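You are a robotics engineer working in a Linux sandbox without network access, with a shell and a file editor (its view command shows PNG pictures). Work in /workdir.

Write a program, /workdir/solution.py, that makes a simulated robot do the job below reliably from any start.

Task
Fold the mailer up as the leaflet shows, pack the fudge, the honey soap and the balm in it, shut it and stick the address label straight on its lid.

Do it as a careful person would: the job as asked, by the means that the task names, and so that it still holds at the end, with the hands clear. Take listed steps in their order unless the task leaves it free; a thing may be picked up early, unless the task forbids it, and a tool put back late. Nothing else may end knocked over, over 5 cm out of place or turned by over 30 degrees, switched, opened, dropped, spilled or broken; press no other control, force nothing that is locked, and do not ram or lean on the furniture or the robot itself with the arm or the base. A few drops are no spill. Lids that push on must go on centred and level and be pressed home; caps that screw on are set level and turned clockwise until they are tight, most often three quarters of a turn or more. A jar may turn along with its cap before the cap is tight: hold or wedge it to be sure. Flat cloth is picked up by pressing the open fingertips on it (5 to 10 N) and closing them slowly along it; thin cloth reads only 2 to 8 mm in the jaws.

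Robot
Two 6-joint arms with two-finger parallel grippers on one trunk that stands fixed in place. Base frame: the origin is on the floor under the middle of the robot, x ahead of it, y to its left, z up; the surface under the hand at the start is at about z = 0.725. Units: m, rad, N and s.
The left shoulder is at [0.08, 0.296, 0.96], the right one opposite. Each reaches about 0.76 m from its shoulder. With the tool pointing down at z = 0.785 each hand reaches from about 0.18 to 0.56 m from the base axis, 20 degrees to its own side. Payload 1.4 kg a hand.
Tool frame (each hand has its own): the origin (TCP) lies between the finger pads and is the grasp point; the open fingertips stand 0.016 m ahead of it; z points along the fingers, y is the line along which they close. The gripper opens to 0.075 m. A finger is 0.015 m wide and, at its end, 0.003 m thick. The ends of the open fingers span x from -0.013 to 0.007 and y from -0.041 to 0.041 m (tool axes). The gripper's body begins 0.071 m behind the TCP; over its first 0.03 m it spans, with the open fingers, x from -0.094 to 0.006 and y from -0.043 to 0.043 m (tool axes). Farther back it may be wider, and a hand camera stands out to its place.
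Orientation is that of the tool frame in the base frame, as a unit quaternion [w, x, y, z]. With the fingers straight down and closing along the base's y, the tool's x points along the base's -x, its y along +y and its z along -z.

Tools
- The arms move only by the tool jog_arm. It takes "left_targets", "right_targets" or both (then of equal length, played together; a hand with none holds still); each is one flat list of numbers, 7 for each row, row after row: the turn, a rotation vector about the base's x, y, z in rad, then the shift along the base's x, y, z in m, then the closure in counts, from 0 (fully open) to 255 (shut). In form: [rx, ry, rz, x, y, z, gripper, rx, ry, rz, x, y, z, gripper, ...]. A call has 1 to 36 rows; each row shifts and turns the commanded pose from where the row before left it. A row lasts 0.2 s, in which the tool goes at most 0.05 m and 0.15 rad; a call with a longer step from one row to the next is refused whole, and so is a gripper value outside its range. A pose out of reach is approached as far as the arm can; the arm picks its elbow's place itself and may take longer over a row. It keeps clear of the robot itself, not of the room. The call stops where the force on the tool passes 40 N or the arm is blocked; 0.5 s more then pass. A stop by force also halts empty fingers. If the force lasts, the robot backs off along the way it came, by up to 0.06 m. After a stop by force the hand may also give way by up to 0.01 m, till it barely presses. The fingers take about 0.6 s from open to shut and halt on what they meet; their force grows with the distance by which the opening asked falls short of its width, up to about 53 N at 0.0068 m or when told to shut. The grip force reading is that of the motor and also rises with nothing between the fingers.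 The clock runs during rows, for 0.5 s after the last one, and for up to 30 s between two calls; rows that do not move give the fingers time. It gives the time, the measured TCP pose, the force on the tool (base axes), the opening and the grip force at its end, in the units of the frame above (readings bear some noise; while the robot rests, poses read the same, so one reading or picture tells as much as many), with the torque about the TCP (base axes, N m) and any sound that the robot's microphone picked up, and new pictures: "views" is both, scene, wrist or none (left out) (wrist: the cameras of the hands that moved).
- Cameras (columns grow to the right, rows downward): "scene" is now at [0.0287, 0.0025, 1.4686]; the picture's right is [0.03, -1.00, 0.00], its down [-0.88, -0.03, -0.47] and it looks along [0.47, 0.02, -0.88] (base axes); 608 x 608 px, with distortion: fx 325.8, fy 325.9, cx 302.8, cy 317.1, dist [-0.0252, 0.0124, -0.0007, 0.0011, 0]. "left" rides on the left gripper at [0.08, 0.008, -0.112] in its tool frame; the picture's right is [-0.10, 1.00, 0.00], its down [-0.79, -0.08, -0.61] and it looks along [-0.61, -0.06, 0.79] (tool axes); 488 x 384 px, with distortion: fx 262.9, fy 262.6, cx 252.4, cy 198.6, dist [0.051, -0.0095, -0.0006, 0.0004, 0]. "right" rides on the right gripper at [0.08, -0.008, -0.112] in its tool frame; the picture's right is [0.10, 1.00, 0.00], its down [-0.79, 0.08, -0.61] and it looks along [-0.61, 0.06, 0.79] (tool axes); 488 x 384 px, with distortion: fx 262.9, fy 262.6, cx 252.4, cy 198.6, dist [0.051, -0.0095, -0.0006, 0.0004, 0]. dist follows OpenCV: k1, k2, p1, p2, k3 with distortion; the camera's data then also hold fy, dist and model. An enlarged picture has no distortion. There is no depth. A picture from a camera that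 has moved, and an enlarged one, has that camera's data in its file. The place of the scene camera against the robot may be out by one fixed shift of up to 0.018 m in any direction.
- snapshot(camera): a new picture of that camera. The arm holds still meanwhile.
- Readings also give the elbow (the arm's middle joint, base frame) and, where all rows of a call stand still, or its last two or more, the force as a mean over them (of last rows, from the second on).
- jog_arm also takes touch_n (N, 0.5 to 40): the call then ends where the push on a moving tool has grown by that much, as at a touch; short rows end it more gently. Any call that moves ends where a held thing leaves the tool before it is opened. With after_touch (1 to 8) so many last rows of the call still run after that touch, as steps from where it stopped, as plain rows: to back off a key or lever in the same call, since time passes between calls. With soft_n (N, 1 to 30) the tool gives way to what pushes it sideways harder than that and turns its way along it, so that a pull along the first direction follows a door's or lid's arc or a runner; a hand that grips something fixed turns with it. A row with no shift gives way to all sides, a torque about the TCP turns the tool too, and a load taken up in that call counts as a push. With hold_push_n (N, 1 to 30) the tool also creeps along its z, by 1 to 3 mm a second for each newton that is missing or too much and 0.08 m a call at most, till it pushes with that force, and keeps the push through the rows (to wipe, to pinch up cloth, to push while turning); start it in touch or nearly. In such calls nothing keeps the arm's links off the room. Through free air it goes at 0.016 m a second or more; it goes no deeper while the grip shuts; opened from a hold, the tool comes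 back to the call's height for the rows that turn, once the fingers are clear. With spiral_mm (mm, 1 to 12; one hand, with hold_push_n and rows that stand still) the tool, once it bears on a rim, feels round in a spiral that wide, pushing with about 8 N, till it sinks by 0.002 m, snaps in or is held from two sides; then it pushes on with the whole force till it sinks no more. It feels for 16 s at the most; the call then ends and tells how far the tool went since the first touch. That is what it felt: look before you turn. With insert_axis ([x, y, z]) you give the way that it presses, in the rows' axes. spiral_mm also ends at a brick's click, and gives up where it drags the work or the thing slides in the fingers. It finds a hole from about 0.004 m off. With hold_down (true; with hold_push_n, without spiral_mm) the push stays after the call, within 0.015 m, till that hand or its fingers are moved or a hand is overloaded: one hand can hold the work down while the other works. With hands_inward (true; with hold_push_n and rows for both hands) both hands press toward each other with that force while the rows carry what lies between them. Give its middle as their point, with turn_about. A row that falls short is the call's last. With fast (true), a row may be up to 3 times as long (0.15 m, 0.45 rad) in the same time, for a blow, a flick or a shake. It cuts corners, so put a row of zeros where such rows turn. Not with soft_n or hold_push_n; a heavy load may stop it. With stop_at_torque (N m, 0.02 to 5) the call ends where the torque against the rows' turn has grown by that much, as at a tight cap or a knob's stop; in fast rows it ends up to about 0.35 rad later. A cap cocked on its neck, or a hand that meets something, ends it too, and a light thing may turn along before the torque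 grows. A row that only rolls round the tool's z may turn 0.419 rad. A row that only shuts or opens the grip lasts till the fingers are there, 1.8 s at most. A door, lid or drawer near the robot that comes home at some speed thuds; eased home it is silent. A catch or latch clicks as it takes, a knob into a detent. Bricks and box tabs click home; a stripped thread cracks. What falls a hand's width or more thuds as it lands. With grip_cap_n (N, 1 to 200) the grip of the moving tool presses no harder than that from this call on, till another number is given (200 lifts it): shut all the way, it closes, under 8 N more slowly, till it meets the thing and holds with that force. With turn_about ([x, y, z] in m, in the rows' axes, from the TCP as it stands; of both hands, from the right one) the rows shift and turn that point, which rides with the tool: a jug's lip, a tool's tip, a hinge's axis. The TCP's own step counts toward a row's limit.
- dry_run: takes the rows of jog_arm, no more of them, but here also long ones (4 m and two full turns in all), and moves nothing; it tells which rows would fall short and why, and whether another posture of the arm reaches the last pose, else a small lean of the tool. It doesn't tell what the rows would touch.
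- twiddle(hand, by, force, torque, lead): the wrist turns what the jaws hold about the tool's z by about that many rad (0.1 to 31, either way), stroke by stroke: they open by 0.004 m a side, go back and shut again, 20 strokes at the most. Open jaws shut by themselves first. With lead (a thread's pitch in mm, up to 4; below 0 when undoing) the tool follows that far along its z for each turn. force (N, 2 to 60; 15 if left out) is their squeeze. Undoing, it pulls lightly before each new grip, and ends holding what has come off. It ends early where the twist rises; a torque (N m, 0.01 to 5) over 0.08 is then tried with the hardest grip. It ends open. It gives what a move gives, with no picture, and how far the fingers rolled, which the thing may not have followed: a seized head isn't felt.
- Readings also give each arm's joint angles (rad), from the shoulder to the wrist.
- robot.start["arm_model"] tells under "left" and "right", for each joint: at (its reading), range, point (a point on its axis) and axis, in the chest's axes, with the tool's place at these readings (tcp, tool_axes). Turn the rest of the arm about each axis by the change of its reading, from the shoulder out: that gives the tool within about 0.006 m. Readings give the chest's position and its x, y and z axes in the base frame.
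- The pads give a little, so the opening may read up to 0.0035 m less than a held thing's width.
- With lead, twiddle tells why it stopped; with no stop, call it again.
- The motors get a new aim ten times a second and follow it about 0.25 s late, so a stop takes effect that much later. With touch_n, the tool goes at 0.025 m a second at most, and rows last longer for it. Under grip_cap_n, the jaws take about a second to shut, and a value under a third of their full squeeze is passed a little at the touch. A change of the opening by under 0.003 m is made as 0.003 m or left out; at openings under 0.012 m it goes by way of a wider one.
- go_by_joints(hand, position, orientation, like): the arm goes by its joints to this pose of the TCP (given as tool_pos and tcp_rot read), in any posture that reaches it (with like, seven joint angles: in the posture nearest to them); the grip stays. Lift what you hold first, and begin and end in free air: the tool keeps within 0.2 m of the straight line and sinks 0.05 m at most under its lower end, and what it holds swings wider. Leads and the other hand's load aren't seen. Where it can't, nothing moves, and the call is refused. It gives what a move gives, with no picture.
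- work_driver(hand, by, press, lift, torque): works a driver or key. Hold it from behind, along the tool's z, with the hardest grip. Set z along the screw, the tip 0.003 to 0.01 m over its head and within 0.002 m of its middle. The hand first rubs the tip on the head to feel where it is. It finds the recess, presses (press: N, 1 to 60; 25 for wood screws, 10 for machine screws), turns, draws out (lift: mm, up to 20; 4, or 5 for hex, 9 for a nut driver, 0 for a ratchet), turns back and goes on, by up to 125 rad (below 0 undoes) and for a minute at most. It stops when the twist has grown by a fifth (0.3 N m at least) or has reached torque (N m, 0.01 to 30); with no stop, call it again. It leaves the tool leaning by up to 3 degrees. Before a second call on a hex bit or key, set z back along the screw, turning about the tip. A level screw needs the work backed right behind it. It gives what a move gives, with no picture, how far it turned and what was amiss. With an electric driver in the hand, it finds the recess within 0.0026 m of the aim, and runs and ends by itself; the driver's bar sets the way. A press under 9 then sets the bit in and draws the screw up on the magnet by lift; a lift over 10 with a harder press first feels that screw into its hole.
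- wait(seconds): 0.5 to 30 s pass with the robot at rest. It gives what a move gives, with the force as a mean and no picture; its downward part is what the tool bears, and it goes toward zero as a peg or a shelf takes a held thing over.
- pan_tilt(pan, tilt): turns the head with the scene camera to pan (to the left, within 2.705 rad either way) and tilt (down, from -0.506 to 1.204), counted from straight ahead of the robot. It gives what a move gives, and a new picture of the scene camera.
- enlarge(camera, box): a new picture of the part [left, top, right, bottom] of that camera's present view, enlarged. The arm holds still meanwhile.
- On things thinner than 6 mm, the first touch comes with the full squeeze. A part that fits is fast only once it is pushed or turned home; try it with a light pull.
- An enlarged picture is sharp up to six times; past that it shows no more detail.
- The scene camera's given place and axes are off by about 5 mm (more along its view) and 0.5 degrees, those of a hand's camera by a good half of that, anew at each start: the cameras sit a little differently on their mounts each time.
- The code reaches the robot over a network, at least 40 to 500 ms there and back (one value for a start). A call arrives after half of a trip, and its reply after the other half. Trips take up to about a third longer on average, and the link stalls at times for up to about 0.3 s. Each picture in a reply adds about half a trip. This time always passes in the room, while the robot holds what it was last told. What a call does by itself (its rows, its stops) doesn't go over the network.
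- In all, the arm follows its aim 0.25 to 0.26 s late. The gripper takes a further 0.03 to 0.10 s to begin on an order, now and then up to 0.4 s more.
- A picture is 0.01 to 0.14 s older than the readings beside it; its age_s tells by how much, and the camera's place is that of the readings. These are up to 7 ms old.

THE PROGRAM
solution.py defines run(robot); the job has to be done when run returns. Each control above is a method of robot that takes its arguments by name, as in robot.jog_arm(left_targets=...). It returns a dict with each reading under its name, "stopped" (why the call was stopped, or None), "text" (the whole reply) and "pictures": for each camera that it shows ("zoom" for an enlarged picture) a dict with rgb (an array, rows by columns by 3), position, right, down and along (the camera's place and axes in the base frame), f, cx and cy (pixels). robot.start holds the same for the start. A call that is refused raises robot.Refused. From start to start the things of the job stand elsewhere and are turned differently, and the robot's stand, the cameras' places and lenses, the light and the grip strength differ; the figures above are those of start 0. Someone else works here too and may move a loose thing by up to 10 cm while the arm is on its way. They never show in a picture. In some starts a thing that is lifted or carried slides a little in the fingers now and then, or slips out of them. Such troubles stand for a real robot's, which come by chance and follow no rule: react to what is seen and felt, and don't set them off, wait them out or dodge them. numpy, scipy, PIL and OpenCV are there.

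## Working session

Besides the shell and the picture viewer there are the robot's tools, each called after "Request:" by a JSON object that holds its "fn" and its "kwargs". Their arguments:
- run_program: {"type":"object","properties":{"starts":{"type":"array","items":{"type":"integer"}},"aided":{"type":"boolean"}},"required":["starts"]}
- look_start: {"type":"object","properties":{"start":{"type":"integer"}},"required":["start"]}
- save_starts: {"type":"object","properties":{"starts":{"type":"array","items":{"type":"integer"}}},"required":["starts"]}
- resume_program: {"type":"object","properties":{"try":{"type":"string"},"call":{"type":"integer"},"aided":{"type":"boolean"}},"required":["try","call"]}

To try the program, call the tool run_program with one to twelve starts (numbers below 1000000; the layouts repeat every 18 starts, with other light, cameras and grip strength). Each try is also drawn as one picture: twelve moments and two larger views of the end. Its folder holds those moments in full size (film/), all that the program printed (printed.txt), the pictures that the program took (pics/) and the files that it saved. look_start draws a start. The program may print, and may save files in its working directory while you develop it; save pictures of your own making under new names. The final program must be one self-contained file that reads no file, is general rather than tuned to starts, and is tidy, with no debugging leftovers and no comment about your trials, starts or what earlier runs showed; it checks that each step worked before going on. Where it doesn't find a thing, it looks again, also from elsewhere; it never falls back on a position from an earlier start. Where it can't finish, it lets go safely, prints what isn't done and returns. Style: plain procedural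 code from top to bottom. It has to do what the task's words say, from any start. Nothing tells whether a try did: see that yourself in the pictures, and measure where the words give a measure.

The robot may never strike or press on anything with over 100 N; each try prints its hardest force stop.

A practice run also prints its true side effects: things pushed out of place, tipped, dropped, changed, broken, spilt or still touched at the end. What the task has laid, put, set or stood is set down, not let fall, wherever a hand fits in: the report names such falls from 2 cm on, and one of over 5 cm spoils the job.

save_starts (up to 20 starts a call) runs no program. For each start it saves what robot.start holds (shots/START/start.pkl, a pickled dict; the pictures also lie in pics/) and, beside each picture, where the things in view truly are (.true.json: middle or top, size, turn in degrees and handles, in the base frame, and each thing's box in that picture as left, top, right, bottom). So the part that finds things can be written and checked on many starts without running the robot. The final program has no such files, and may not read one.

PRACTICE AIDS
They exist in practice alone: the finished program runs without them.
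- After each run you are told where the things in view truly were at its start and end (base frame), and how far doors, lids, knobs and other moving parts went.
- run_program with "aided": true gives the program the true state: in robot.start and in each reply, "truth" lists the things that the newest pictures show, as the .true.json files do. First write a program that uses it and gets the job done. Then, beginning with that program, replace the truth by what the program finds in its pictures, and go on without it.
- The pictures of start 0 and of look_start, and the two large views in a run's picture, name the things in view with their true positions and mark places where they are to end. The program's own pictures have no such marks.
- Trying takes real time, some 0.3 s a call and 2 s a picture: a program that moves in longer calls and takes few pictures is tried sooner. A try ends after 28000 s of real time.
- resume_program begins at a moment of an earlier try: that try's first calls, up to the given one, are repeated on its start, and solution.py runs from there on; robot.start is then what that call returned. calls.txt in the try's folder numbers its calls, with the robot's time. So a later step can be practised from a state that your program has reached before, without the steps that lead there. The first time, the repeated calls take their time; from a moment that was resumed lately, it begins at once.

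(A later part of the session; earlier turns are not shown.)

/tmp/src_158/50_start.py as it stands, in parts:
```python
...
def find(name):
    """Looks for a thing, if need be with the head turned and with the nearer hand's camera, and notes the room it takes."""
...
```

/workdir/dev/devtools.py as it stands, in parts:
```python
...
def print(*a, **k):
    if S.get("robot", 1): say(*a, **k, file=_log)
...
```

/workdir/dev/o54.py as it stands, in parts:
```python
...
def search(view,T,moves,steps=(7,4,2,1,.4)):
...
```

Request:
{"fn": "run_program", "kwargs": {"starts": [206,207,120,121,122,123,124,125,126,127], "aided": true}}

```text
start 206: the program ran to its end; ended at 1221 s after 729 calls; force stops 0; side effects: none; picture: runs/160_start206/film.png
truly, at the start (base frame, m): mailer middle [0.393, 0.075, 0.726], turned -116.0 degrees; fudge middle [0.512, 0.471, 0.734], turned -160.0 degrees; mailer inside top [0.396, 0.074, 0.728], turned -116.0 degrees; honey soap middle [0.35, 0.381, 0.734], turned -101.0 degrees; balm middle [0.55, 0.348, 0.734], turned 62.0 degrees; address label middle [0.494, -0.265, 0.8], turned -121.0 degrees; mailer right wall top middle [0.323, -0.069, 0.726], turned to 0.0 degrees (shut 90.0, open 0.0); mailer right front ear middle [0.265, 0.009, 0.726], turned to -0.0 degrees (shut 90.0, open 0.0); mailer right outer wall middle [0.338, -0.037, 0.726], turned to -0.0 degrees (shut 90.0, open 0.0); mailer right inner wall middle [0.308, -0.1, 0.726], turned to 0.0 degrees (shut 90.0, open 0.0); mailer right back ear middle [0.421, -0.066, 0.726], turned to 0.0 degrees (shut 90.0, open 0.0); mailer front wall middle [0.314, 0.113, 0.726], turned to 0.0 degrees (shut 90.0, open 0.0); mailer back wall middle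 [0.472, 0.037, 0.726], turned to -0.0 degrees (shut 90.0, open 0.0); mailer right lid wing middle [0.505, -0.095, 0.726], turned to 0.0 degrees (shut 90.0, open 0.0); mailer left front ear middle [0.365, 0.216, 0.726], turned to -0.0 degrees (shut 90.0, open 0.0); mailer lid middle [0.55, 0.0, 0.726], turned to -0.0 degrees (shut 90.0, open 0.0)
truly, at the end (base frame, m): mailer middle [0.433, 0.087, 0.726], turned -88.0 degrees; balm middle [0.438, 0.135, 0.737], turned -25.0 degrees; address label middle [0.436, 0.07, 0.789], turned -88.0 degrees; label feeder middle [0.529, -0.286, 0.762], turned -121.0 degrees; mailer left wall top middle [0.429, 0.178, 0.79], turned to 88.4 degrees (shut 90.0, open 0.0); mailer left front ear middle [0.397, 0.176, 0.757], turned to 89.5 degrees (shut 90.0, open 0.0); mailer left outer wall middle [0.429, 0.181, 0.758], turned to 89.6 degrees (shut 90.0, open 0.0); mailer left inner wall middle [0.429, 0.174, 0.759], turned to 91.0 degrees (shut 90.0, open 0.0); mailer left lid wing middle [0.43, 0.169, 0.764], turned to 92.2 degrees (shut 90.0, open 0.0)
truly, parts that move: mailer right wall top turns from 90 (shut) to 0 (open) degrees: 0 at the start, 0 to 99.4 on the way, 90.7 at the end; mailer right front ear turns from 90 (shut) to 0 (open) degrees: -0 at the start, -14.6 to 149.3 on the way, 89.5 at the end; mailer right outer wall turns from 90 (shut) to 0 (open) degrees: -0 at the start, -0.1 to 90.4 on the way, 89.6 at the end; mailer right inner wall turns from 90 (shut) to 0 (open) degrees: 0 at the start, 0 to 111.8 on the way, 88.6 at the end; mailer right back ear turns from 90 (shut) to 0 (open) degrees: 0 at the start, -27.5 to 150.7 on the way, 89.5 at the end; mailer front wall turns from 90 (shut) to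 0 (open) degrees: 0 at the start, 0 to 142 on the way, 89.3 at the end; mailer back wall turns from 90 (shut) to 0 (open) degrees: -0 at the start, -0 to 152.6 on the way, 91.1 at the end; mailer right lid wing turns from 90 (shut) to 0 (open) degrees: 0 at the start, -0.9 to 160.2 on the way, 95.2 at the end
ALL DONE

start 207: the program ran to its end; ended at 1525 s after 845 calls; force stops 0; side effects: none; picture: runs/160_start207/film.png
truly, at the start (base frame, m): mailer middle [0.238, 0.126, 0.726], turned -107.0 degrees; fudge middle [0.485, 0.291, 0.734], turned -143.0 degrees; mailer inside top [0.242, 0.125, 0.728], turned -107.0 degrees; honey soap middle [0.392, 0.468, 0.734], turned -57.0 degrees; balm middle [0.295, 0.441, 0.734], turned 144.0 degrees; address label middle [0.39, -0.19, 0.8], turned -124.0 degrees; mailer right back ear middle [0.288, -0.009, 0.726], turned to 0.0 degrees (shut 90.0, open 0.0); mailer right outer wall middle [0.202, 0.007, 0.726], turned to -0.0 degrees (shut 90.0, open 0.0); mailer back wall middle [0.322, 0.101, 0.726], turned to -0.0 degrees (shut 90.0, open 0.0); mailer right wall top middle [0.192, -0.027, 0.726], turned to 0.0 degrees (shut 90.0, open 0.0); mailer right lid wing middle [0.375, -0.025, 0.726], turned to 0.0 degrees (shut 90.0, open 0.0); mailer left inner wall middle [0.294, 0.312, 0.726], turned to 0.0 degrees (shut 90.0, open 0.0); mailer right inner wall middle [0.182, -0.06, 0.726], turned to 0.0 degrees (shut 90.0, open 0.0); mailer lid middle [0.405, 0.076, 0.726], turned to -0.0 degrees (shut 90.0, open 0.0); mailer left wall top middle [0.284, 0.279, 0.726], turned to 0.0 degrees (shut 90.0, open 0.0); mailer front wall middle [0.154, 0.152, 0.726], turned to 0.0 degrees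 (shut 90.0, open 0.0)
truly, at the end (base frame, m): mailer middle [0.39, 0.124, 0.726], turned -89.0 degrees; balm middle [0.397, 0.174, 0.737], turned -8.0 degrees; address label middle [0.39, 0.104, 0.789], turned -89.0 degrees; mailer left wall top middle [0.388, 0.215, 0.79], turned to 84.7 degrees (shut 90.0, open 0.0); mailer left front ear middle [0.357, 0.214, 0.757], turned to 89.5 degrees (shut 90.0, open 0.0); mailer left outer wall middle [0.388, 0.218, 0.758], turned to 89.6 degrees (shut 90.0, open 0.0); mailer left inner wall middle [0.388, 0.211, 0.759], turned to 94.6 degrees (shut 90.0, open 0.0); mailer left lid wing middle [0.39, 0.204, 0.764], turned to 95.2 degrees (shut 90.0, open 0.0); label feeder middle [0.423, -0.212, 0.762], turned -124.0 degrees; mailer lid middle [0.39, 0.124, 0.787], turned to 91.4 degrees (shut 90.0, open 0.0); mailer front wall middle [0.333, 0.123, 0.758], turned to 89.4 degrees (shut 90.0, open 0.0); mailer tuck flap middle [0.336, 0.124, 0.757], turned to 88.2 degrees (shut 90.0, open 0.0)
truly, parts that move: mailer right back ear turns from 90 (shut) to 0 (open) degrees: 0 at the start, -26.4 to 149.8 on the way, 89.5 at the end; mailer right outer wall turns from 90 (shut) to 0 (open) degrees: -0 at the start, -0 to 90.5 on the way, 89.6 at the end; mailer back wall turns from 90 (shut) to 0 (open) degrees: -0 at the start, -0.1 to 152.1 on the way, 91 at the end; mailer right wall top turns from 90 (shut) to 0 (open) degrees: 0 at the start, -0.5 to 99.3 on the way, 91.9 at the end; mailer right lid wing turns from 90 (shut) to 0 (open) degrees: 0 at the start, -3.3 to 161.3 on the way, 95.7 at the end; mailer left inner wall turns from 90 (shut) to 0 (open) degrees: 0 at the start, -0.1 to 113.4 on the way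, 94.6 at the end; mailer right inner wall turns from 90 (shut) to 0 (open) degrees: 0 at the start, 0 to 108.2 on the way, 87.4 at the end; mailer lid turns from 90 (shut) to 0 (open) degrees: -0 at the start, -50.3 to 91.4 on the way, 91.4 at the end
FAILED fold the left ears and side wall the left hand cannot reach [368. 362. 906.]
FAILED pack the fudge stopped in row 4 (left hand): the held thing left the tool; the commanded pose is now the measured o
ALL DONE

start 120: the program ran to its end; ended at 1366 s after 674 calls; force stops 0; side effects: none; picture: runs/160_start120/film.png
truly, at the start (base frame, m): mailer middle [0.326, -0.001, 0.726], turned -81.0 degrees; fudge middle [0.499, 0.432, 0.734], turned 77.0 degrees; mailer inside top [0.33, 0.0, 0.728], turned -81.0 degrees; honey soap middle [0.437, 0.315, 0.734], turned 29.0 degrees; balm middle [0.325, 0.306, 0.734], turned -103.0 degrees; address label middle [0.389, -0.358, 0.8], turned -53.0 degrees; mailer front wall middle [0.24, -0.014, 0.726], turned to -0.0 degrees (shut 90.0, open 0.0); mailer left inner wall middle [0.297, 0.191, 0.726], turned to 0.0 degrees (shut 90.0, open 0.0); mailer left wall top middle [0.302, 0.157, 0.726], turned to 0.0 degrees (shut 90.0, open 0.0); mailer right front ear middle [0.258, -0.128, 0.726], turned to -0.0 degrees (shut 90.0, open 0.0); mailer left outer wall middle [0.307, 0.123, 0.726], turned to -0.0 degrees (shut 90.0, open 0.0); mailer left back ear middle [0.394, 0.126, 0.726], turned to 0.0 degrees (shut 90.0, open 0.0); mailer right outer wall middle [0.345, -0.124, 0.726], turned to -0.0 degrees (shut 90.0, open 0.0); mailer right wall top middle [0.351, -0.159, 0.726], turned to 0.0 degrees (shut 90.0, open 0.0); mailer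 back wall middle [0.413, 0.013, 0.726], turned to -0.0 degrees (shut 90.0, open 0.0); mailer left front ear middle [0.223, 0.1, 0.726], turned to -0.0 degrees (shut 90.0, open 0.0)
truly, at the end (base frame, m): mailer middle [0.382, -0.006, 0.726], turned -78.0 degrees; balm middle [0.378, 0.043, 0.737], turned 179.0 degrees; address label middle [0.384, -0.026, 0.789], turned -76.0 degrees; label feeder middle [0.421, -0.334, 0.762], turned -53.0 degrees; mailer left wall top middle [0.363, 0.082, 0.79], turned to 89.2 degrees (shut 90.0, open 0.0)
truly, parts that move: mailer front wall turns from 90 (shut) to 0 (open) degrees: -0 at the start, -0 to 138.6 on the way, 89.3 at the end; mailer left inner wall turns from 90 (shut) to 0 (open) degrees: 0 at the start, 0 to 114.2 on the way, 90.2 at the end; mailer left wall top turns from 90 (shut) to 0 (open) degrees: 0 at the start, 0 to 98.5 on the way, 89.2 at the end; mailer right front ear turns from 90 (shut) to 0 (open) degrees: -0 at the start, -7.7 to 151.4 on the way, 89.5 at the end; mailer left outer wall turns from 90 (shut) to 0 (open) degrees: -0 at the start, -0.1 to 90.5 on the way, 89.6 at the end; mailer left back ear turns from 90 (shut) to 0 (open) degrees: 0 at the start, -43.7 to 148.6 on the way, 89.5 at the end; mailer right outer wall turns from 90 (shut) to 0 (open) degrees: -0 at the start, -0 to 90.5 on the way, 89.6 at the end; mailer right wall top turns from 90 (shut) to 0 (open) degrees: 0 at the start, 0 to 99.2 on the way, 90.3 at the end
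ALL DONE

start 121: the program ran to its end; ended at 1720 s after 777 calls; force stops 0; side effects: none; picture: runs/160_start121/film.png
truly, at the start (base frame, m): mailer middle [0.36, -0.066, 0.726], turned -65.0 degrees; fudge middle [0.376, 0.374, 0.734], turned -60.0 degrees; mailer inside top [0.364, -0.064, 0.728], turned -65.0 degrees; honey soap middle [0.568, 0.225, 0.734], turned 23.0 degrees; balm middle [0.228, 0.334, 0.734], turned 83.0 degrees; address label middle [0.426, -0.395, 0.8], turned -76.0 degrees; mailer front wall middle [0.281, -0.103, 0.726], turned to 0.0 degrees (shut 90.0, open 0.0); mailer left inner wall middle [0.279, 0.11, 0.726], turned to 0.0 degrees (shut 90.0, open 0.0); mailer right front ear middle [0.33, -0.207, 0.726], turned to -0.0 degrees (shut 90.0, open 0.0); mailer right outer wall middle [0.413, -0.179, 0.726], turned to -0.0 degrees (shut 90.0, open 0.0); mailer left wall top middle [0.293, 0.079, 0.726], turned to 0.0 degrees (shut 90.0, open 0.0); mailer left front ear middle [0.233, 0.002, 0.726], turned to -0.0 degrees (shut 90.0, open 0.0); mailer left back ear middle [0.391, 0.075, 0.726], turned to 0.0 degrees (shut 90.0, open 0.0); mailer back wall middle [0.44, -0.029, 0.726], turned to -0.0 degrees (shut 90.0, open 0.0); mailer left outer wall middle [0.308, 0.048, 0.726], turned to -0.0 degrees (shut 90.0, open 0.0); mailer right wall top middle [0.427, -0.211, 0.726], turned to 0.0 degrees (shut 90.0, open 0.0)
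truly, at the end (base frame, m): mailer middle [0.447, -0.08, 0.726], turned -134.0 degrees; fudge middle [0.409, -0.107, 0.737], turned -44.0 degrees; honey soap middle [0.447, -0.069, 0.737], turned -46.0 degrees; balm middle [0.491, -0.039, 0.737], turned 33.0 degrees; address label middle [0.426, -0.395, 0.8], turned -76.0 degrees; label feeder middle [0.465, -0.386, 0.762], turned -76.0 degrees; mailer right lid wing middle [0.394, -0.14, 0.819], turned to 94.3 degrees (shut 90.0, open 0.0); mailer right wall top middle [0.384, -0.144, 0.789], turned to 90.7 degrees (shut 90.0, open 0.0); mailer right outer wall middle [0.382, -0.147, 0.758], turned to 89.6 degrees (shut 90.0, open 0.0); mailer right front ear middle [0.361, -0.122, 0.757], turned to 89.5 degrees (shut 90.0, open 0.0)
truly, parts that move: mailer front wall turns from 90 (shut) to 0 (open) degrees: 0 at the start, 0 to 138.2 on the way, 89.6 at the end; mailer left inner wall turns from 90 (shut) to 0 (open) degrees: 0 at the start, 0 to 113.1 on the way, 85.5 at the end; mailer right front ear turns from 90 (shut) to 0 (open) degrees: -0 at the start, -6.8 to 151.1 on the way, 89.5 at the end; mailer right outer wall turns from 90 (shut) to 0 (open) degrees: -0 at the start, -0.1 to 90.4 on the way, 89.6 at the end; mailer left wall top turns from 90 (shut) to 0 (open) degrees: 0 at the start, 0 to 99.4 on the way, 93.8 at the end; mailer left front ear turns from 90 (shut) to 0 (open) degrees: -0 at the start, -6.8 to 149.4 on the way, 89.5 at the end; mailer left back ear turns from 90 (shut) to 0 (open) degrees: 0 at the start, -43.4 to 148.8 on the way, 89.5 at the end; mailer back wall turns from 90 (shut) to 0 (open) degrees: -0 at the start, -0.1 to 152.5 on the way, 90.2 at the end
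FAILED shut the lid the lid has jammed
FAILED shut the lid the mailer is not where it was
FAILED shut the lid the lid has jammed
FAILED shut the lid the left hand does not hold the side wall (it is 0.0 mm open)
FAILED shut the lid the left hand does not hold the side wall (it is 0.0 mm open)
FAILED shut the lid the left hand does not hold the side wall (it is 0.0 mm open)
GAVE UP shut shut the lid

start 122: the program ran to its end; ended at 1166 s after 682 calls; force stops 0; side effects: none; picture: runs/160_start122/film.png
truly, at the start (base frame, m): mailer middle [0.449, -0.126, 0.726], turned -76.0 degrees; fudge middle [0.533, 0.338, 0.734], turned -161.0 degrees; mailer inside top [0.453, -0.125, 0.728], turned -76.0 degrees; honey soap middle [0.599, 0.113, 0.734], turned -142.0 degrees; balm middle [0.445, 0.208, 0.734], turned 59.0 degrees; address label middle [0.586, -0.429, 0.8], turned -75.0 degrees; mailer front wall middle [0.364, -0.147, 0.726], turned to 0.0 degrees (shut 90.0, open 0.0); mailer left front ear middle [0.337, -0.035, 0.726], turned to -0.0 degrees (shut 90.0, open 0.0); mailer left outer wall middle [0.419, -0.004, 0.726], turned to -0.0 degrees (shut 90.0, open 0.0); mailer left inner wall middle [0.402, 0.063, 0.726], turned to 0.0 degrees (shut 90.0, open 0.0); mailer right front ear middle [0.393, -0.258, 0.726], turned to -0.0 degrees (shut 90.0, open 0.0); mailer left wall top middle [0.41, 0.029, 0.726], turned to 0.0 degrees (shut 90.0, open 0.0); mailer right outer wall middle [0.48, -0.247, 0.726], turned to -0.0 degrees (shut 90.0, open 0.0); mailer back wall middle [0.535, -0.104, 0.726], turned to -0.0 degrees (shut 90.0, open 0.0); mailer left back ear middle [0.505, 0.007, 0.726], turned to 0.0 degrees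 (shut 90.0, open 0.0); mailer right wall top middle [0.488, -0.281, 0.726], turned to 0.0 degrees (shut 90.0, open 0.0)
truly, at the end (base frame, m): mailer middle [0.39, 0.039, 0.726], turned -92.0 degrees; balm middle [0.398, 0.089, 0.737], turned -32.0 degrees; address label middle [0.39, 0.022, 0.789], turned -92.0 degrees; label feeder middle [0.625, -0.418, 0.762], turned -75.0 degrees; mailer left wall top middle [0.394, 0.129, 0.79], turned to 88.3 degrees (shut 90.0, open 0.0); mailer left front ear middle [0.362, 0.13, 0.757], turned to 89.5 degrees (shut 90.0, open 0.0); mailer left outer wall middle [0.394, 0.133, 0.758], turned to 89.6 degrees (shut 90.0, open 0.0); mailer left inner wall middle [0.394, 0.126, 0.759], turned to 91.1 degrees (shut 90.0, open 0.0); mailer left lid wing middle [0.395, 0.119, 0.764], turned to 94.2 degrees (shut 90.0, open 0.0)
truly, parts that move: mailer front wall turns from 90 (shut) to 0 (open) degrees: 0 at the start, 0 to 142.4 on the way, 89.3 at the end; mailer left front ear turns from 90 (shut) to 0 (open) degrees: -0 at the start, -16.5 to 148 on the way, 89.5 at the end; mailer left outer wall turns from 90 (shut) to 0 (open) degrees: -0 at the start, -0 to 90.5 on the way, 89.6 at the end; mailer left inner wall turns from 90 (shut) to 0 (open) degrees: 0 at the start, 0 to 114.2 on the way, 91.1 at the end; mailer right front ear turns from 90 (shut) to 0 (open) degrees: -0 at the start, -16.5 to 149.6 on the way, 89.5 at the end; mailer left wall top turns from 90 (shut) to 0 (open) degrees: 0 at the start, 0 to 97.5 on the way, 88.3 at the end; mailer right outer wall turns from 90 (shut) to 0 (open) degrees: -0 at the start, -0 to 90.4 on the way, 89.6 at the end; mailer back wall turns from 90 (shut) to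 0 (open) degrees: -0 at the start, -0.1 to 152.7 on the way, 91.1 at the end
ALL DONE

start 123: the program ran to its end; ended at 1901 s after 968 calls; force stops 1, the hardest at 45 N; side effects: hp label feed tipped; picture: runs/160_start123/film.png
truly, at the start (base frame, m): mailer middle [0.299, 0.044, 0.726], turned -106.0 degrees; fudge middle [0.525, 0.278, 0.734], turned -86.0 degrees; mailer inside top [0.303, 0.043, 0.728], turned -106.0 degrees; honey soap middle [0.402, 0.307, 0.734], turned -36.0 degrees; balm middle [0.206, 0.425, 0.734], turned 22.0 degrees; address label middle [0.301, -0.318, 0.8], turned -57.0 degrees; mailer right outer wall middle [0.264, -0.076, 0.726], turned to -0.0 degrees (shut 90.0, open 0.0); mailer front wall middle [0.215, 0.068, 0.726], turned to 0.0 degrees (shut 90.0, open 0.0); mailer left inner wall middle [0.353, 0.231, 0.726], turned to 0.0 degrees (shut 90.0, open 0.0); mailer right front ear middle [0.184, -0.042, 0.726], turned to -0.0 degrees (shut 90.0, open 0.0); mailer right wall top middle [0.254, -0.11, 0.726], turned to 0.0 degrees (shut 90.0, open 0.0); mailer back wall middle [0.384, 0.02, 0.726], turned to -0.0 degrees (shut 90.0, open 0.0); mailer left wall top middle [0.343, 0.198, 0.726], turned to 0.0 degrees (shut 90.0, open 0.0); mailer right back ear middle [0.35, -0.09, 0.726], turned to 0.0 degrees (shut 90.0, open 0.0); mailer left front ear middle [0.248, 0.179, 0.726], turned to -0.0 degrees (shut 90.0, open 0.0); mailer left outer wall middle [0.334, 0.164, 0.726], turned to -0.0 degrees (shut 90.0, open 0.0)
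truly, at the end (base frame, m): mailer middle [0.528, 0.116, 0.726], turned -63.0 degrees; balm middle [0.509, 0.158, 0.737], turned 20.0 degrees; mailer left wall top middle [0.488, 0.197, 0.79], turned to 87.3 degrees (shut 90.0, open 0.0); mailer left front ear middle [0.46, 0.183, 0.756], turned to 89.5 degrees (shut 90.0, open 0.0); mailer left outer wall middle [0.486, 0.2, 0.758], turned to 89.6 degrees (shut 90.0, open 0.0); mailer left inner wall middle [0.489, 0.193, 0.759], turned to 92.0 degrees (shut 90.0, open 0.0); mailer left lid wing middle [0.493, 0.188, 0.768], turned to 96.1 degrees (shut 90.0, open 0.0)
truly, parts that move: mailer right outer wall turns from 90 (shut) to 0 (open) degrees: -0 at the start, -0.1 to 90.4 on the way, 89.6 at the end; mailer front wall turns from 90 (shut) to 0 (open) degrees: 0 at the start, 0 to 139.9 on the way, 90.6 at the end; mailer left inner wall turns from 90 (shut) to 0 (open) degrees: 0 at the start, 0 to 113.4 on the way, 92 at the end; mailer right front ear turns from 90 (shut) to 0 (open) degrees: -0 at the start, -10.2 to 149 on the way, 89.5 at the end; mailer right wall top turns from 90 (shut) to 0 (open) degrees: 0 at the start, -0.3 to 99.4 on the way, 90.2 at the end; mailer back wall turns from 90 (shut) to 0 (open) degrees: -0 at the start, -0.1 to 152.8 on the way, 89.8 at the end; mailer left wall top turns from 90 (shut) to 0 (open) degrees: 0 at the start, -0.3 to 98.7 on the way, 87.3 at the end; mailer right back ear turns from 90 (shut) to 0 (open) degrees: 0 at the start, -27.8 to 148.9 on the way, 89.5 at the end
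FAILED stick the label on the hand holds no label
FAILED stick the label on the hand holds no label
FAILED stick the label on the hand holds no label
FAILED stick the label on stopped in row 4 (left hand): the force on the tool passed its limit at 45 N (the readings are from 
FAILED stick the label on the label was not found
FAILED stick the label on the label is not where it was seen
GAVE UP label stick the label on

start 124: the program ran to its end; ended at 1206 s after 720 calls; force stops 0; side effects: none; picture: runs/160_start124/film.png
truly, at the start (base frame, m): mailer middle [0.351, -0.007, 0.726], turned -115.0 degrees; fudge middle [0.506, 0.278, 0.734], turned 34.0 degrees; mailer inside top [0.355, -0.008, 0.728], turned -115.0 degrees; honey soap middle [0.253, 0.307, 0.734], turned 83.0 degrees; balm middle [0.331, 0.482, 0.734], turned 98.0 degrees; address label middle [0.371, -0.367, 0.8], turned -74.0 degrees; mailer right front ear middle [0.224, -0.074, 0.726], turned to -0.0 degrees (shut 90.0, open 0.0); mailer front wall middle [0.272, 0.031, 0.726], turned to 0.0 degrees (shut 90.0, open 0.0); mailer right outer wall middle [0.298, -0.12, 0.726], turned to -0.0 degrees (shut 90.0, open 0.0); mailer left inner wall middle [0.434, 0.169, 0.726], turned to 0.0 degrees (shut 90.0, open 0.0); mailer right wall top middle [0.283, -0.151, 0.726], turned to 0.0 degrees (shut 90.0, open 0.0); mailer left wall top middle [0.419, 0.138, 0.726], turned to 0.0 degrees (shut 90.0, open 0.0); mailer left front ear middle [0.322, 0.134, 0.726], turned to -0.0 degrees (shut 90.0, open 0.0); mailer left outer wall middle [0.404, 0.106, 0.726], turned to -0.0 degrees (shut 90.0, open 0.0); mailer right inner wall middle [0.268, -0.182, 0.726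], turned to 0.0 degrees (shut 90.0, open 0.0); mailer right back ear middle [0.38, -0.148, 0.726], turned to 0.0 degrees (shut 90.0, open 0.0)
truly, at the end (base frame, m): mailer middle [0.396, -0.069, 0.726], turned -77.0 degrees; balm middle [0.393, -0.021, 0.737], turned -61.0 degrees; address label middle [0.396, -0.085, 0.789], turned -76.0 degrees; label feeder middle [0.41, -0.356, 0.762], turned -74.0 degrees; mailer right wall top middle [0.416, -0.157, 0.789], turned to 91.1 degrees (shut 90.0, open 0.0); mailer right front ear middle [0.385, -0.164, 0.757], turned to 89.5 degrees (shut 90.0, open 0.0); mailer right outer wall middle [0.417, -0.161, 0.758], turned to 89.6 degrees (shut 90.0, open 0.0); mailer right inner wall middle [0.415, -0.154, 0.758], turned to 88.3 degrees (shut 90.0, open 0.0); mailer right lid wing middle [0.415, -0.147, 0.764], turned to 95.1 degrees (shut 90.0, open 0.0)
truly, parts that move: mailer right front ear turns from 90 (shut) to 0 (open) degrees: -0 at the start, -13.1 to 146.9 on the way, 89.5 at the end; mailer front wall turns from 90 (shut) to 0 (open) degrees: 0 at the start, 0 to 141.2 on the way, 89.3 at the end; mailer right outer wall turns from 90 (shut) to 0 (open) degrees: -0 at the start, -0 to 90.4 on the way, 89.6 at the end; mailer left inner wall turns from 90 (shut) to 0 (open) degrees: 0 at the start, 0 to 110.8 on the way, 91.2 at the end; mailer right wall top turns from 90 (shut) to 0 (open) degrees: 0 at the start, 0 to 99.2 on the way, 91.1 at the end; mailer left wall top turns from 90 (shut) to 0 (open) degrees: 0 at the start, 0 to 97.5 on the way, 88.1 at the end; mailer left front ear turns from 90 (shut) to 0 (open) degrees: -0 at the start, -13.1 to 151.4 on the way, 89.5 at the end; mailer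 left outer wall turns from 90 (shut) to 0 (open) degrees: -0 at the start, -0.1 to 90.5 on the way, 89.6 at the end
ALL DONE

start 125: the program ran to its end; ended at 1260 s after 706 calls; force stops 0; side effects: none; picture: runs/160_start125/film.png
truly, at the start (base frame, m): mailer middle [0.371, 0.065, 0.726], turned -106.0 degrees; fudge middle [0.63, 0.26, 0.734], turned 62.0 degrees; mailer inside top [0.375, 0.064, 0.728], turned -106.0 degrees; honey soap middle [0.499, 0.432, 0.734], turned 93.0 degrees; balm middle [0.287, 0.353, 0.734], turned 31.0 degrees; address label middle [0.368, -0.361, 0.8], turned -88.0 degrees; label feeder middle [0.408, -0.36, 0.762], turned -88.0 degrees; mailer left front ear middle [0.32, 0.2, 0.726], turned to -0.0 degrees (shut 90.0, open 0.0); mailer left wall top middle [0.416, 0.219, 0.726], turned to 0.0 degrees (shut 90.0, open 0.0); mailer left inner wall middle [0.425, 0.252, 0.726], turned to 0.0 degrees (shut 90.0, open 0.0); mailer left outer wall middle [0.406, 0.185, 0.726], turned to -0.0 degrees (shut 90.0, open 0.0); mailer front wall middle [0.287, 0.09, 0.726], turned to 0.0 degrees (shut 90.0, open 0.0); mailer left back ear middle [0.487, 0.152, 0.726], turned to 0.0 degrees (shut 90.0, open 0.0); mailer back wall middle [0.456, 0.041, 0.726], turned to -0.0 degrees (shut 90.0, open 0.0); mailer right front ear middle [0.256, -0.021, 0.726], turned to -0.0 degrees (shut 90.0, open 0.0); mailer left lid wing middle [0.569, 0.118, 0.726], turned to 0.0 degrees (shut 90.0, open 0.0)
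truly, at the end (base frame, m): mailer middle [0.388, -0.01, 0.726], turned -86.0 degrees; balm middle [0.392, 0.038, 0.737], turned -117.0 degrees; address label middle [0.389, -0.028, 0.789], turned -86.0 degrees; label feeder middle [0.408, -0.36, 0.762], turned -88.0 degrees
truly, parts that move: mailer left front ear turns from 90 (shut) to 0 (open) degrees: -0 at the start, -7.1 to 149.9 on the way, 89.5 at the end; mailer left wall top turns from 90 (shut) to 0 (open) degrees: 0 at the start, 0 to 98.8 on the way, 88.3 at the end; mailer left inner wall turns from 90 (shut) to 0 (open) degrees: 0 at the start, 0 to 110.2 on the way, 91 at the end; mailer left outer wall turns from 90 (shut) to 0 (open) degrees: -0 at the start, -0 to 90.4 on the way, 89.6 at the end; mailer front wall turns from 90 (shut) to 0 (open) degrees: 0 at the start, 0 to 138.4 on the way, 89.3 at the end; mailer left back ear turns from 90 (shut) to 0 (open) degrees: 0 at the start, -44.7 to 149.9 on the way, 89.5 at the end; mailer back wall turns from 90 (shut) to 0 (open) degrees: -0 at the start, -0.1 to 152.9 on the way, 91 at the end; mailer right front ear turns from 90 (shut) to 0 (open) degrees: -0 at the start, -7.1 to 150.6 on the way, 89.5 at the end
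ALL DONE

start 126: the program ran to its end; ended at 1222 s after 700 calls; force stops 0; side effects: none; picture: runs/160_start126/film.png
truly, at the start (base frame, m): mailer middle [0.406, -0.031, 0.726], turned -90.0 degrees; fudge middle [0.55, 0.192, 0.734], turned 158.0 degrees; mailer inside top [0.41, -0.031, 0.728], turned -90.0 degrees; honey soap middle [0.38, 0.367, 0.734], turned -55.0 degrees; balm middle [0.502, 0.295, 0.734], turned 175.0 degrees; address label middle [0.464, -0.336, 0.8], turned -123.0 degrees; mailer right front ear middle [0.319, -0.146, 0.726], turned to -0.0 degrees (shut 90.0, open 0.0); mailer front wall middle [0.318, -0.031, 0.726], turned to 0.0 degrees (shut 90.0, open 0.0); mailer right outer wall middle [0.406, -0.156, 0.726], turned to -0.0 degrees (shut 90.0, open 0.0); mailer right wall top middle [0.406, -0.19, 0.726], turned to 0.0 degrees (shut 90.0, open 0.0); mailer right inner wall middle [0.406, -0.225, 0.726], turned to 0.0 degrees (shut 90.0, open 0.0); mailer right back ear middle [0.493, -0.145, 0.726], turned to 0.0 degrees (shut 90.0, open 0.0); mailer left front ear middle [0.319, 0.084, 0.726], turned to -0.0 degrees (shut 90.0, open 0.0); mailer back wall middle [0.494, -0.03, 0.726], turned to -0.0 degrees (shut 90.0, open 0.0); mailer left outer wall middle [0.406, 0.094, 0.726], turned to -0.0 degrees (shut 90.0, open 0.0); mailer left wall top middle [0.405, 0.129, 0.726], turned to 0.0 degrees (shut 90.0, open 0.0)
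truly, at the end (base frame, m): mailer middle [0.396, 0.036, 0.726], turned -87.0 degrees; balm middle [0.401, 0.086, 0.737], turned 89.0 degrees; address label middle [0.399, 0.017, 0.789], turned -87.0 degrees; label feeder middle [0.498, -0.358, 0.762], turned -123.0 degrees; mailer left wall top middle [0.392, 0.126, 0.79], turned to 88.6 degrees (shut 90.0, open 0.0); mailer left front ear middle [0.361, 0.124, 0.757], turned to 89.5 degrees (shut 90.0, open 0.0); mailer left outer wall middle [0.392, 0.129, 0.758], turned to 89.6 degrees (shut 90.0, open 0.0); mailer left inner wall middle [0.393, 0.122, 0.759], turned to 90.7 degrees (shut 90.0, open 0.0); mailer left lid wing middle [0.394, 0.116, 0.764], turned to 94.7 degrees (shut 90.0, open 0.0)
truly, parts that move: mailer right front ear turns from 90 (shut) to 0 (open) degrees: -0 at the start, -7.4 to 149 on the way, 89.5 at the end; mailer front wall turns from 90 (shut) to 0 (open) degrees: 0 at the start, 0 to 138.5 on the way, 89.4 at the end; mailer right outer wall turns from 90 (shut) to 0 (open) degrees: -0 at the start, -0 to 90.4 on the way, 89.6 at the end; mailer right wall top turns from 90 (shut) to 0 (open) degrees: 0 at the start, 0 to 99.5 on the way, 90.5 at the end; mailer right inner wall turns from 90 (shut) to 0 (open) degrees: 0 at the start, 0 to 112.9 on the way, 88.9 at the end; mailer right back ear turns from 90 (shut) to 0 (open) degrees: 0 at the start, -27.3 to 149.8 on the way, 89.5 at the end; mailer left front ear turns from 90 (shut) to 0 (open) degrees: -0 at the start, -7.4 to 151.2 on the way, 89.5 at the end; mailer back wall turns from 90 (shut) to 0 (open) degrees: -0 at the start, -0.1 to 152.6 on the way, 91 at the end
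ALL DONE

start 127: the program ran to its end; ended at 1234 s after 704 calls; force stops 0; side effects: none; picture: runs/160_start127/film.png
truly, at the start (base frame, m): mailer middle [0.337, -0.008, 0.726], turned -115.0 degrees; fudge middle [0.491, 0.413, 0.734], turned 173.0 degrees; mailer inside top [0.341, -0.009, 0.728], turned -115.0 degrees; honey soap middle [0.326, 0.395, 0.734], turned 41.0 degrees; balm middle [0.422, 0.311, 0.734], turned -79.0 degrees; address label middle [0.413, -0.265, 0.8], turned -107.0 degrees; mailer right outer wall middle [0.284, -0.121, 0.727], turned to 0.0 degrees (shut 90.0, open 0.0); mailer back wall middle [0.417, -0.045, 0.726], turned to 0.0 degrees (shut 90.0, open 0.0); mailer right back ear middle [0.367, -0.149, 0.727], turned to 0.0 degrees (shut 90.0, open 0.0); mailer front wall middle [0.258, 0.03, 0.726], turned to 0.0 degrees (shut 90.0, open 0.0); mailer right wall top middle [0.269, -0.152, 0.727], turned to 0.0 degrees (shut 90.0, open 0.0); mailer right front ear middle [0.21, -0.075, 0.727], turned to -0.0 degrees (shut 90.0, open 0.0); mailer right inner wall middle [0.255, -0.183, 0.727], turned to 0.0 degrees (shut 90.0, open 0.0); mailer lid middle [0.495, -0.082, 0.727], turned to 0.0 degrees (shut 90.0, open 0.0); mailer left outer wall middle [0.391, 0.105, 0.727], turned to 0.0 degrees (shut 90.0, open 0.0); mailer right lid wing middle [0.451, -0.177, 0.727], turned to -0.0 degrees (shut 90.0, open 0.0)
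truly, at the end (base frame, m): mailer middle [0.392, 0.055, 0.726], turned -88.0 degrees; balm middle [0.398, 0.103, 0.737], turned -121.0 degrees; address label middle [0.394, 0.036, 0.789], turned -88.0 degrees; label feeder middle [0.451, -0.277, 0.762], turned -107.0 degrees; mailer left wall top middle [0.389, 0.145, 0.79], turned to 87.3 degrees (shut 90.0, open 0.0); mailer left front ear middle [0.357, 0.144, 0.757], turned to 89.5 degrees (shut 90.0, open 0.0); mailer left outer wall middle [0.389, 0.149, 0.758], turned to 89.6 degrees (shut 90.0, open 0.0); mailer left inner wall middle [0.389, 0.141, 0.759], turned to 92.1 degrees (shut 90.0, open 0.0); mailer left lid wing middle [0.39, 0.135, 0.764], turned to 96.2 degrees (shut 90.0, open 0.0)
truly, parts that move: mailer right outer wall turns from 90 (shut) to 0 (open) degrees: 0 at the start, -0.1 to 90.4 on the way, 89.6 at the end; mailer back wall turns from 90 (shut) to 0 (open) degrees: 0 at the start, -0.1 to 152.9 on the way, 91.1 at the end; mailer right back ear turns from 90 (shut) to 0 (open) degrees: 0 at the start, -27.9 to 149.8 on the way, 89.5 at the end; mailer front wall turns from 90 (shut) to 0 (open) degrees: 0 at the start, 0 to 144.3 on the way, 89.3 at the end; mailer right wall top turns from 90 (shut) to 0 (open) degrees: 0 at the start, 0 to 99.5 on the way, 91.6 at the end; mailer right front ear turns from 90 (shut) to 0 (open) degrees: -0 at the start, -21.7 to 148 on the way, 89.5 at the end; mailer right inner wall turns from 90 (shut) to 0 (open) degrees: 0 at the start, 0 to 112.1 on the way, 87.8 at the end; mailer lid turns from 90 (shut) to 0 (open) degrees: 0 at the start, -50.9 to 91.4 on the way, 91.3 at the end
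ALL DONE
```

```bash
cd /workdir; cat > dev/rim.py <<'E'
import glob,re,sys
for d in sorted(glob.glob('runs/%s_start*'%sys.argv[1])):
    L=open(d+'/log.txt').read().split('\n')
    for i,l in enumerate(L):
        if l.startswith('   rim L'):
            boxes=[]
            for m in L[i:i+22]:
                b=re.search(r'box\[(-?\d+), (-?\d+), (\d+)\],(-?\d+)',m)
                if b and ('rim L' in m or ' R [' in m): boxes.append(tuple(int(b[k]) for k in (1,2,4)))
                if 'held R' in m or 'Could' in m: break
            b0=boxes[0] if boxes else (0,0,0)
            print(d[5:],L[i-1][10:L[i-1].find(' aim')],l[8:l.index(' w0')],b0,'dx',min([b[0]-b0[0] for b in boxes]+[0]),'dyaw',min([b[2]-b0[2] for b in boxes]+[0]), 'JAM' if 'Could' in m else '')
E
python dev/rim.py 160; grep "MARK lwing" -A45 runs/160_start121/log.txt | cut -c1-200
```

```text
160_start120  [-9.7 87.7 66. ]  [-9.6 89.1 63. ] aim[-11.9 106.9  45.4] F[-2.1  2.3 15.2] (379, -6, -79) dx 0 dyaw -1 
160_start121  [-10.5  87.6  67.1]  [-10.4  88.3  63.8] aim[-10.1 106.7  46.4] F[-3.2  6.3 17.9] (399, -21, -81) dx -23 dyaw -13 JAM
160_start121  [-10.6  87.6  66.2]  [-10.2  88.8  64.1] aim[ -9.9 106.5  44.4] F[-3.1  2.3 15.9] (392, -21, -83) dx -37 dyaw -17 JAM
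160_start122  [-10.3  88.2  66.7]  [-9.7 89.6 64.2] aim[ -9.9 105.6  45.5] F[ 0.5  0.5 15.5] (383, 38, -90) dx -1 dyaw -2 
160_start123  [-10.8  87.4  66.7]  [-10.9  88.9  63.5] aim[-11.9 107.   42.2] F[-1.2  3.2 17.5] (405, -7, -80) dx 0 dyaw -1 
160_start124  [-10.8  87.4  67.8]  [-12.1  88.2  65.1] aim[-13.  109.2  43.6] F[-2.9  4.5 16.5] (394, -70, -79) dx -1 dyaw 0 
160_start125  [-10.3  87.   66.2]  [-11.2  88.9  62.8] aim[ -9.3 106.4  41.5] F[-1.7  2.6 17.9] (382, -10, -88) dx 0 dyaw 0 
160_start126  [-11.2  86.2  67. ]  [-12.2  86.8  63.7] aim[-12.2 105.6  47.6] F[ 0.7  2.3 16.3] (390, 36, -87) dx 0 dyaw -1 
160_start127  [-9.6 85.9 67.4]  [-10.2  88.   64. ] aim[-10.6 105.6  45.5] F[-3.   0.6 16.8] (387, 57, -89) dx -1 dyaw -1 
160_start206  [-11.2  87.1  66.9]  [-12.4  88.   63.6] aim[-12.  105.4  43.9] F[-2.4  3.2 17.8] (427, 90, -87) dx -1 dyaw -2 
160_start207  [-10.4  87.3  66.2]  [-11.1  88.9  63.6] aim[ -9.5 105.4  46.7] F[-1.2  1.8 16.3] (386, 125, -89) dx -1 dyaw -1 
cpu 1.3 MARK lwing call 625 t 1304.1
  place [395.2 -10.6   8. ] 2.3 staying 4.3 89 [(0, ['rehearse', '<lambda>', 'label_steps', 'label_way'], 40, 39)]
   look 0.0004 False
  SEEN  [405.2 -13.5] 7.6 lw=99 l=-6 rw=99
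T 634  box[395, -17, 726],-82,0 Rw=95 Rt=92
   detour left (0, 0, 60) (0, 1) 26 22
   look 0.0038 False
  SEEN  [408.7 -17.7] 8.6 lw=99 l=-6 rw=99
T 643  box[399, -21, 726],-81,0 Rfe=90 Rw=95 Rt=92
   touch L [-10.5  87.6  67.1] aim[-9.8 90.2 66.6] F[-1.6  1.   5.2] w0.0 T 647  box[399, -21, 726],-81,0 B=89 F=89 Lbe=90 Lfe=90 Li=94 Lw=79 Lo=90 Lt=85 L=-5 T=79
   rim L [-10.4  88.3  63.8] aim[-10.1 106.7  46.4] F[-3.2  6.3 17.9] w0.0 T 650  box[399, -21, 726],-81,0 B=89 F=89 Lbe=90 Lfe=90 Li=94 Lw=79 Lo=90 Lt=86 L=-5 T=79
   behind R [ 49.1  -8.3 143.7] aim[ 51.9  -8.  142.5] F[ 0.9 -0.2  2.2] w74.9 T 652  box[399, -21, 726],-81,0 F=89 Lbe=90 Lfe=90 Li=94 Lw=79 Lo=90 Lt=86 L=-5 Rw=95 T=79
   75.0 R [ 29.3  -8.5 142.7] aim[ 30.   -7.6 144.6] F[ 4.1  2.7 -0.2] w74.9 T 653  box[399, -21, 726],-81,0 F=89 Lbe=90 Lfe=90 Li=94 Lw=79 Lo=90 Lt=86 Rw=95 T=79
   75.0 R [  2.   -7.4 147.1] aim[ -1.8  -6.9 147.4] F[5.5 1.  0.2] w74.9 T 654  box[399, -21, 726],-81,0 F=89 Lbe=90 Lfe=90 Li=94 Lw=79 Lo=90 Lt=86 L=12 Rw=95 T=79
   75.0 R [-14.7  -7.7 145.5] aim[-26.   -7.5 142.4] F[-0.5 -1.1 -0.5] w74.9 T 655  box[399, -22, 726],-81,0 F=89 Lbe=90 Lfe=90 Li=90 Lw=80 Lo=90 Lt=90 L=20 Rw=95 T=79
   75.0 R [-18.7  -6.2 140. ] aim[-49.5  -7.9 132.8] F[ 4.1 -0.9  6.7] w74.9 T 656  box[398, -22, 726],-81,0 F=89 Lbe=90 Lfe=90 Li=86 Lw=80 Lo=90 Lt=94 L=22 Rw=95 T=79
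   75.0 R [-36.4  -7.  133.1] aim[-77.7  -9.4 128.4] F[ 3.8 -3.7 12.2] w74.9 T 657  box[379, -27, 726],-93,0 F=89 Lbe=90 Lfe=90 Li=85 Lw=78 Lo=90 Lt=95 L=22 Rw=95 T=77
   52.0 R [-12.1 -13.3 128.1] aim[-78.5  -9.5 125.4] F[ 8.7 -7.4 14.2] w61.0 T 658  box[376, -26, 726],-94,0 F=89 Lbe=90 Lfe=90 Li=86 Lw=78 Lo=90 Lt=95 L=2 Rw=95 T=109
Could not shut the lid: the lid has jammed.
T 659  box[376, -26, 726],-94,0 F=89 Lbe=90 Lfe=90 Li=86 Lw=78 Lo=90 Lt=95 L=2 Rw=95 T=109
   [stop] 661 stopped in row 4 (right hand): the held thing left the tool; the commanded pose is now the measured one
   look 0.4645 False
   look 0.0 True
  SEEN stock [301.7 -14.7] -2.4 lw=100 l=-2 rw=99
T 674  box[292, -19, 726],-92,0 Lw=96 Rbe=90 Rfe=90 Ri=88 Rw=94 Ro=90 Rt=91
  place [395.2 -10.6   8. ] 2.3 staying inf 89 [(0, ['rehearse', '<lambda>', 'label_steps', 'label_way'], 40, 39)]
   detour left (0, 0, 60) (0, 1) 19 16
   [SHORT] 676 left  row 5 (row 5: the arm would meet the robot's body; short by 0.009 m and 0.0 rad)
   [SHORT] 678 left  row 1 (row 1: the arm would meet the robot's body; short by 0.003 m and 0.017 rad)
   look 0.4394 False
   look 0.0 True
Could not shut the lid: the mailer is not where it was.
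T 687  box[299, -23, 726],-93,0 Lw=89 Rbe=90 Rfe=90 Ri=88 Rw=94 Ro=90 Rt=91
   look 0.0 False
  SEEN stock [309.1 -18.3] -3.7 lw=95 l=1 rw=100
T 689  box[299, -23, 726],-93,0 Lw=89 Rbe=90 Rfe=90 Ri=88 Rw=94 Ro=90 Rt=91
  place [395.2 -10.6   8. ] 2.3 staying inf 89 [(0, ['rehearse', '<lambda>', 'label_steps', 'label_way'], 40, 39)]
   detour left (0, 0, 60) (0.5,) 10 10
   [SHORT] 691 left  row 5 (row 5: the arm would meet the robot's body; short by 0.01 m and 0.0 rad)
   detour left (0, 0, 60) (0, 1) 26 20
   look 0.0005 False
  SEEN  [394.7 -17.5] 5.3 lw=94 rw=99
T 699  box[385, -21, 726],-84,0 Rfe=90 Rw=94 Ro=90 Rt=91
   detour left (0, 0, 60) (0, 1) 25 21
   look 0.0029 False
  SEEN  [401.3 -17. ] 6.6 lw=94 l=-1 rw=99
```

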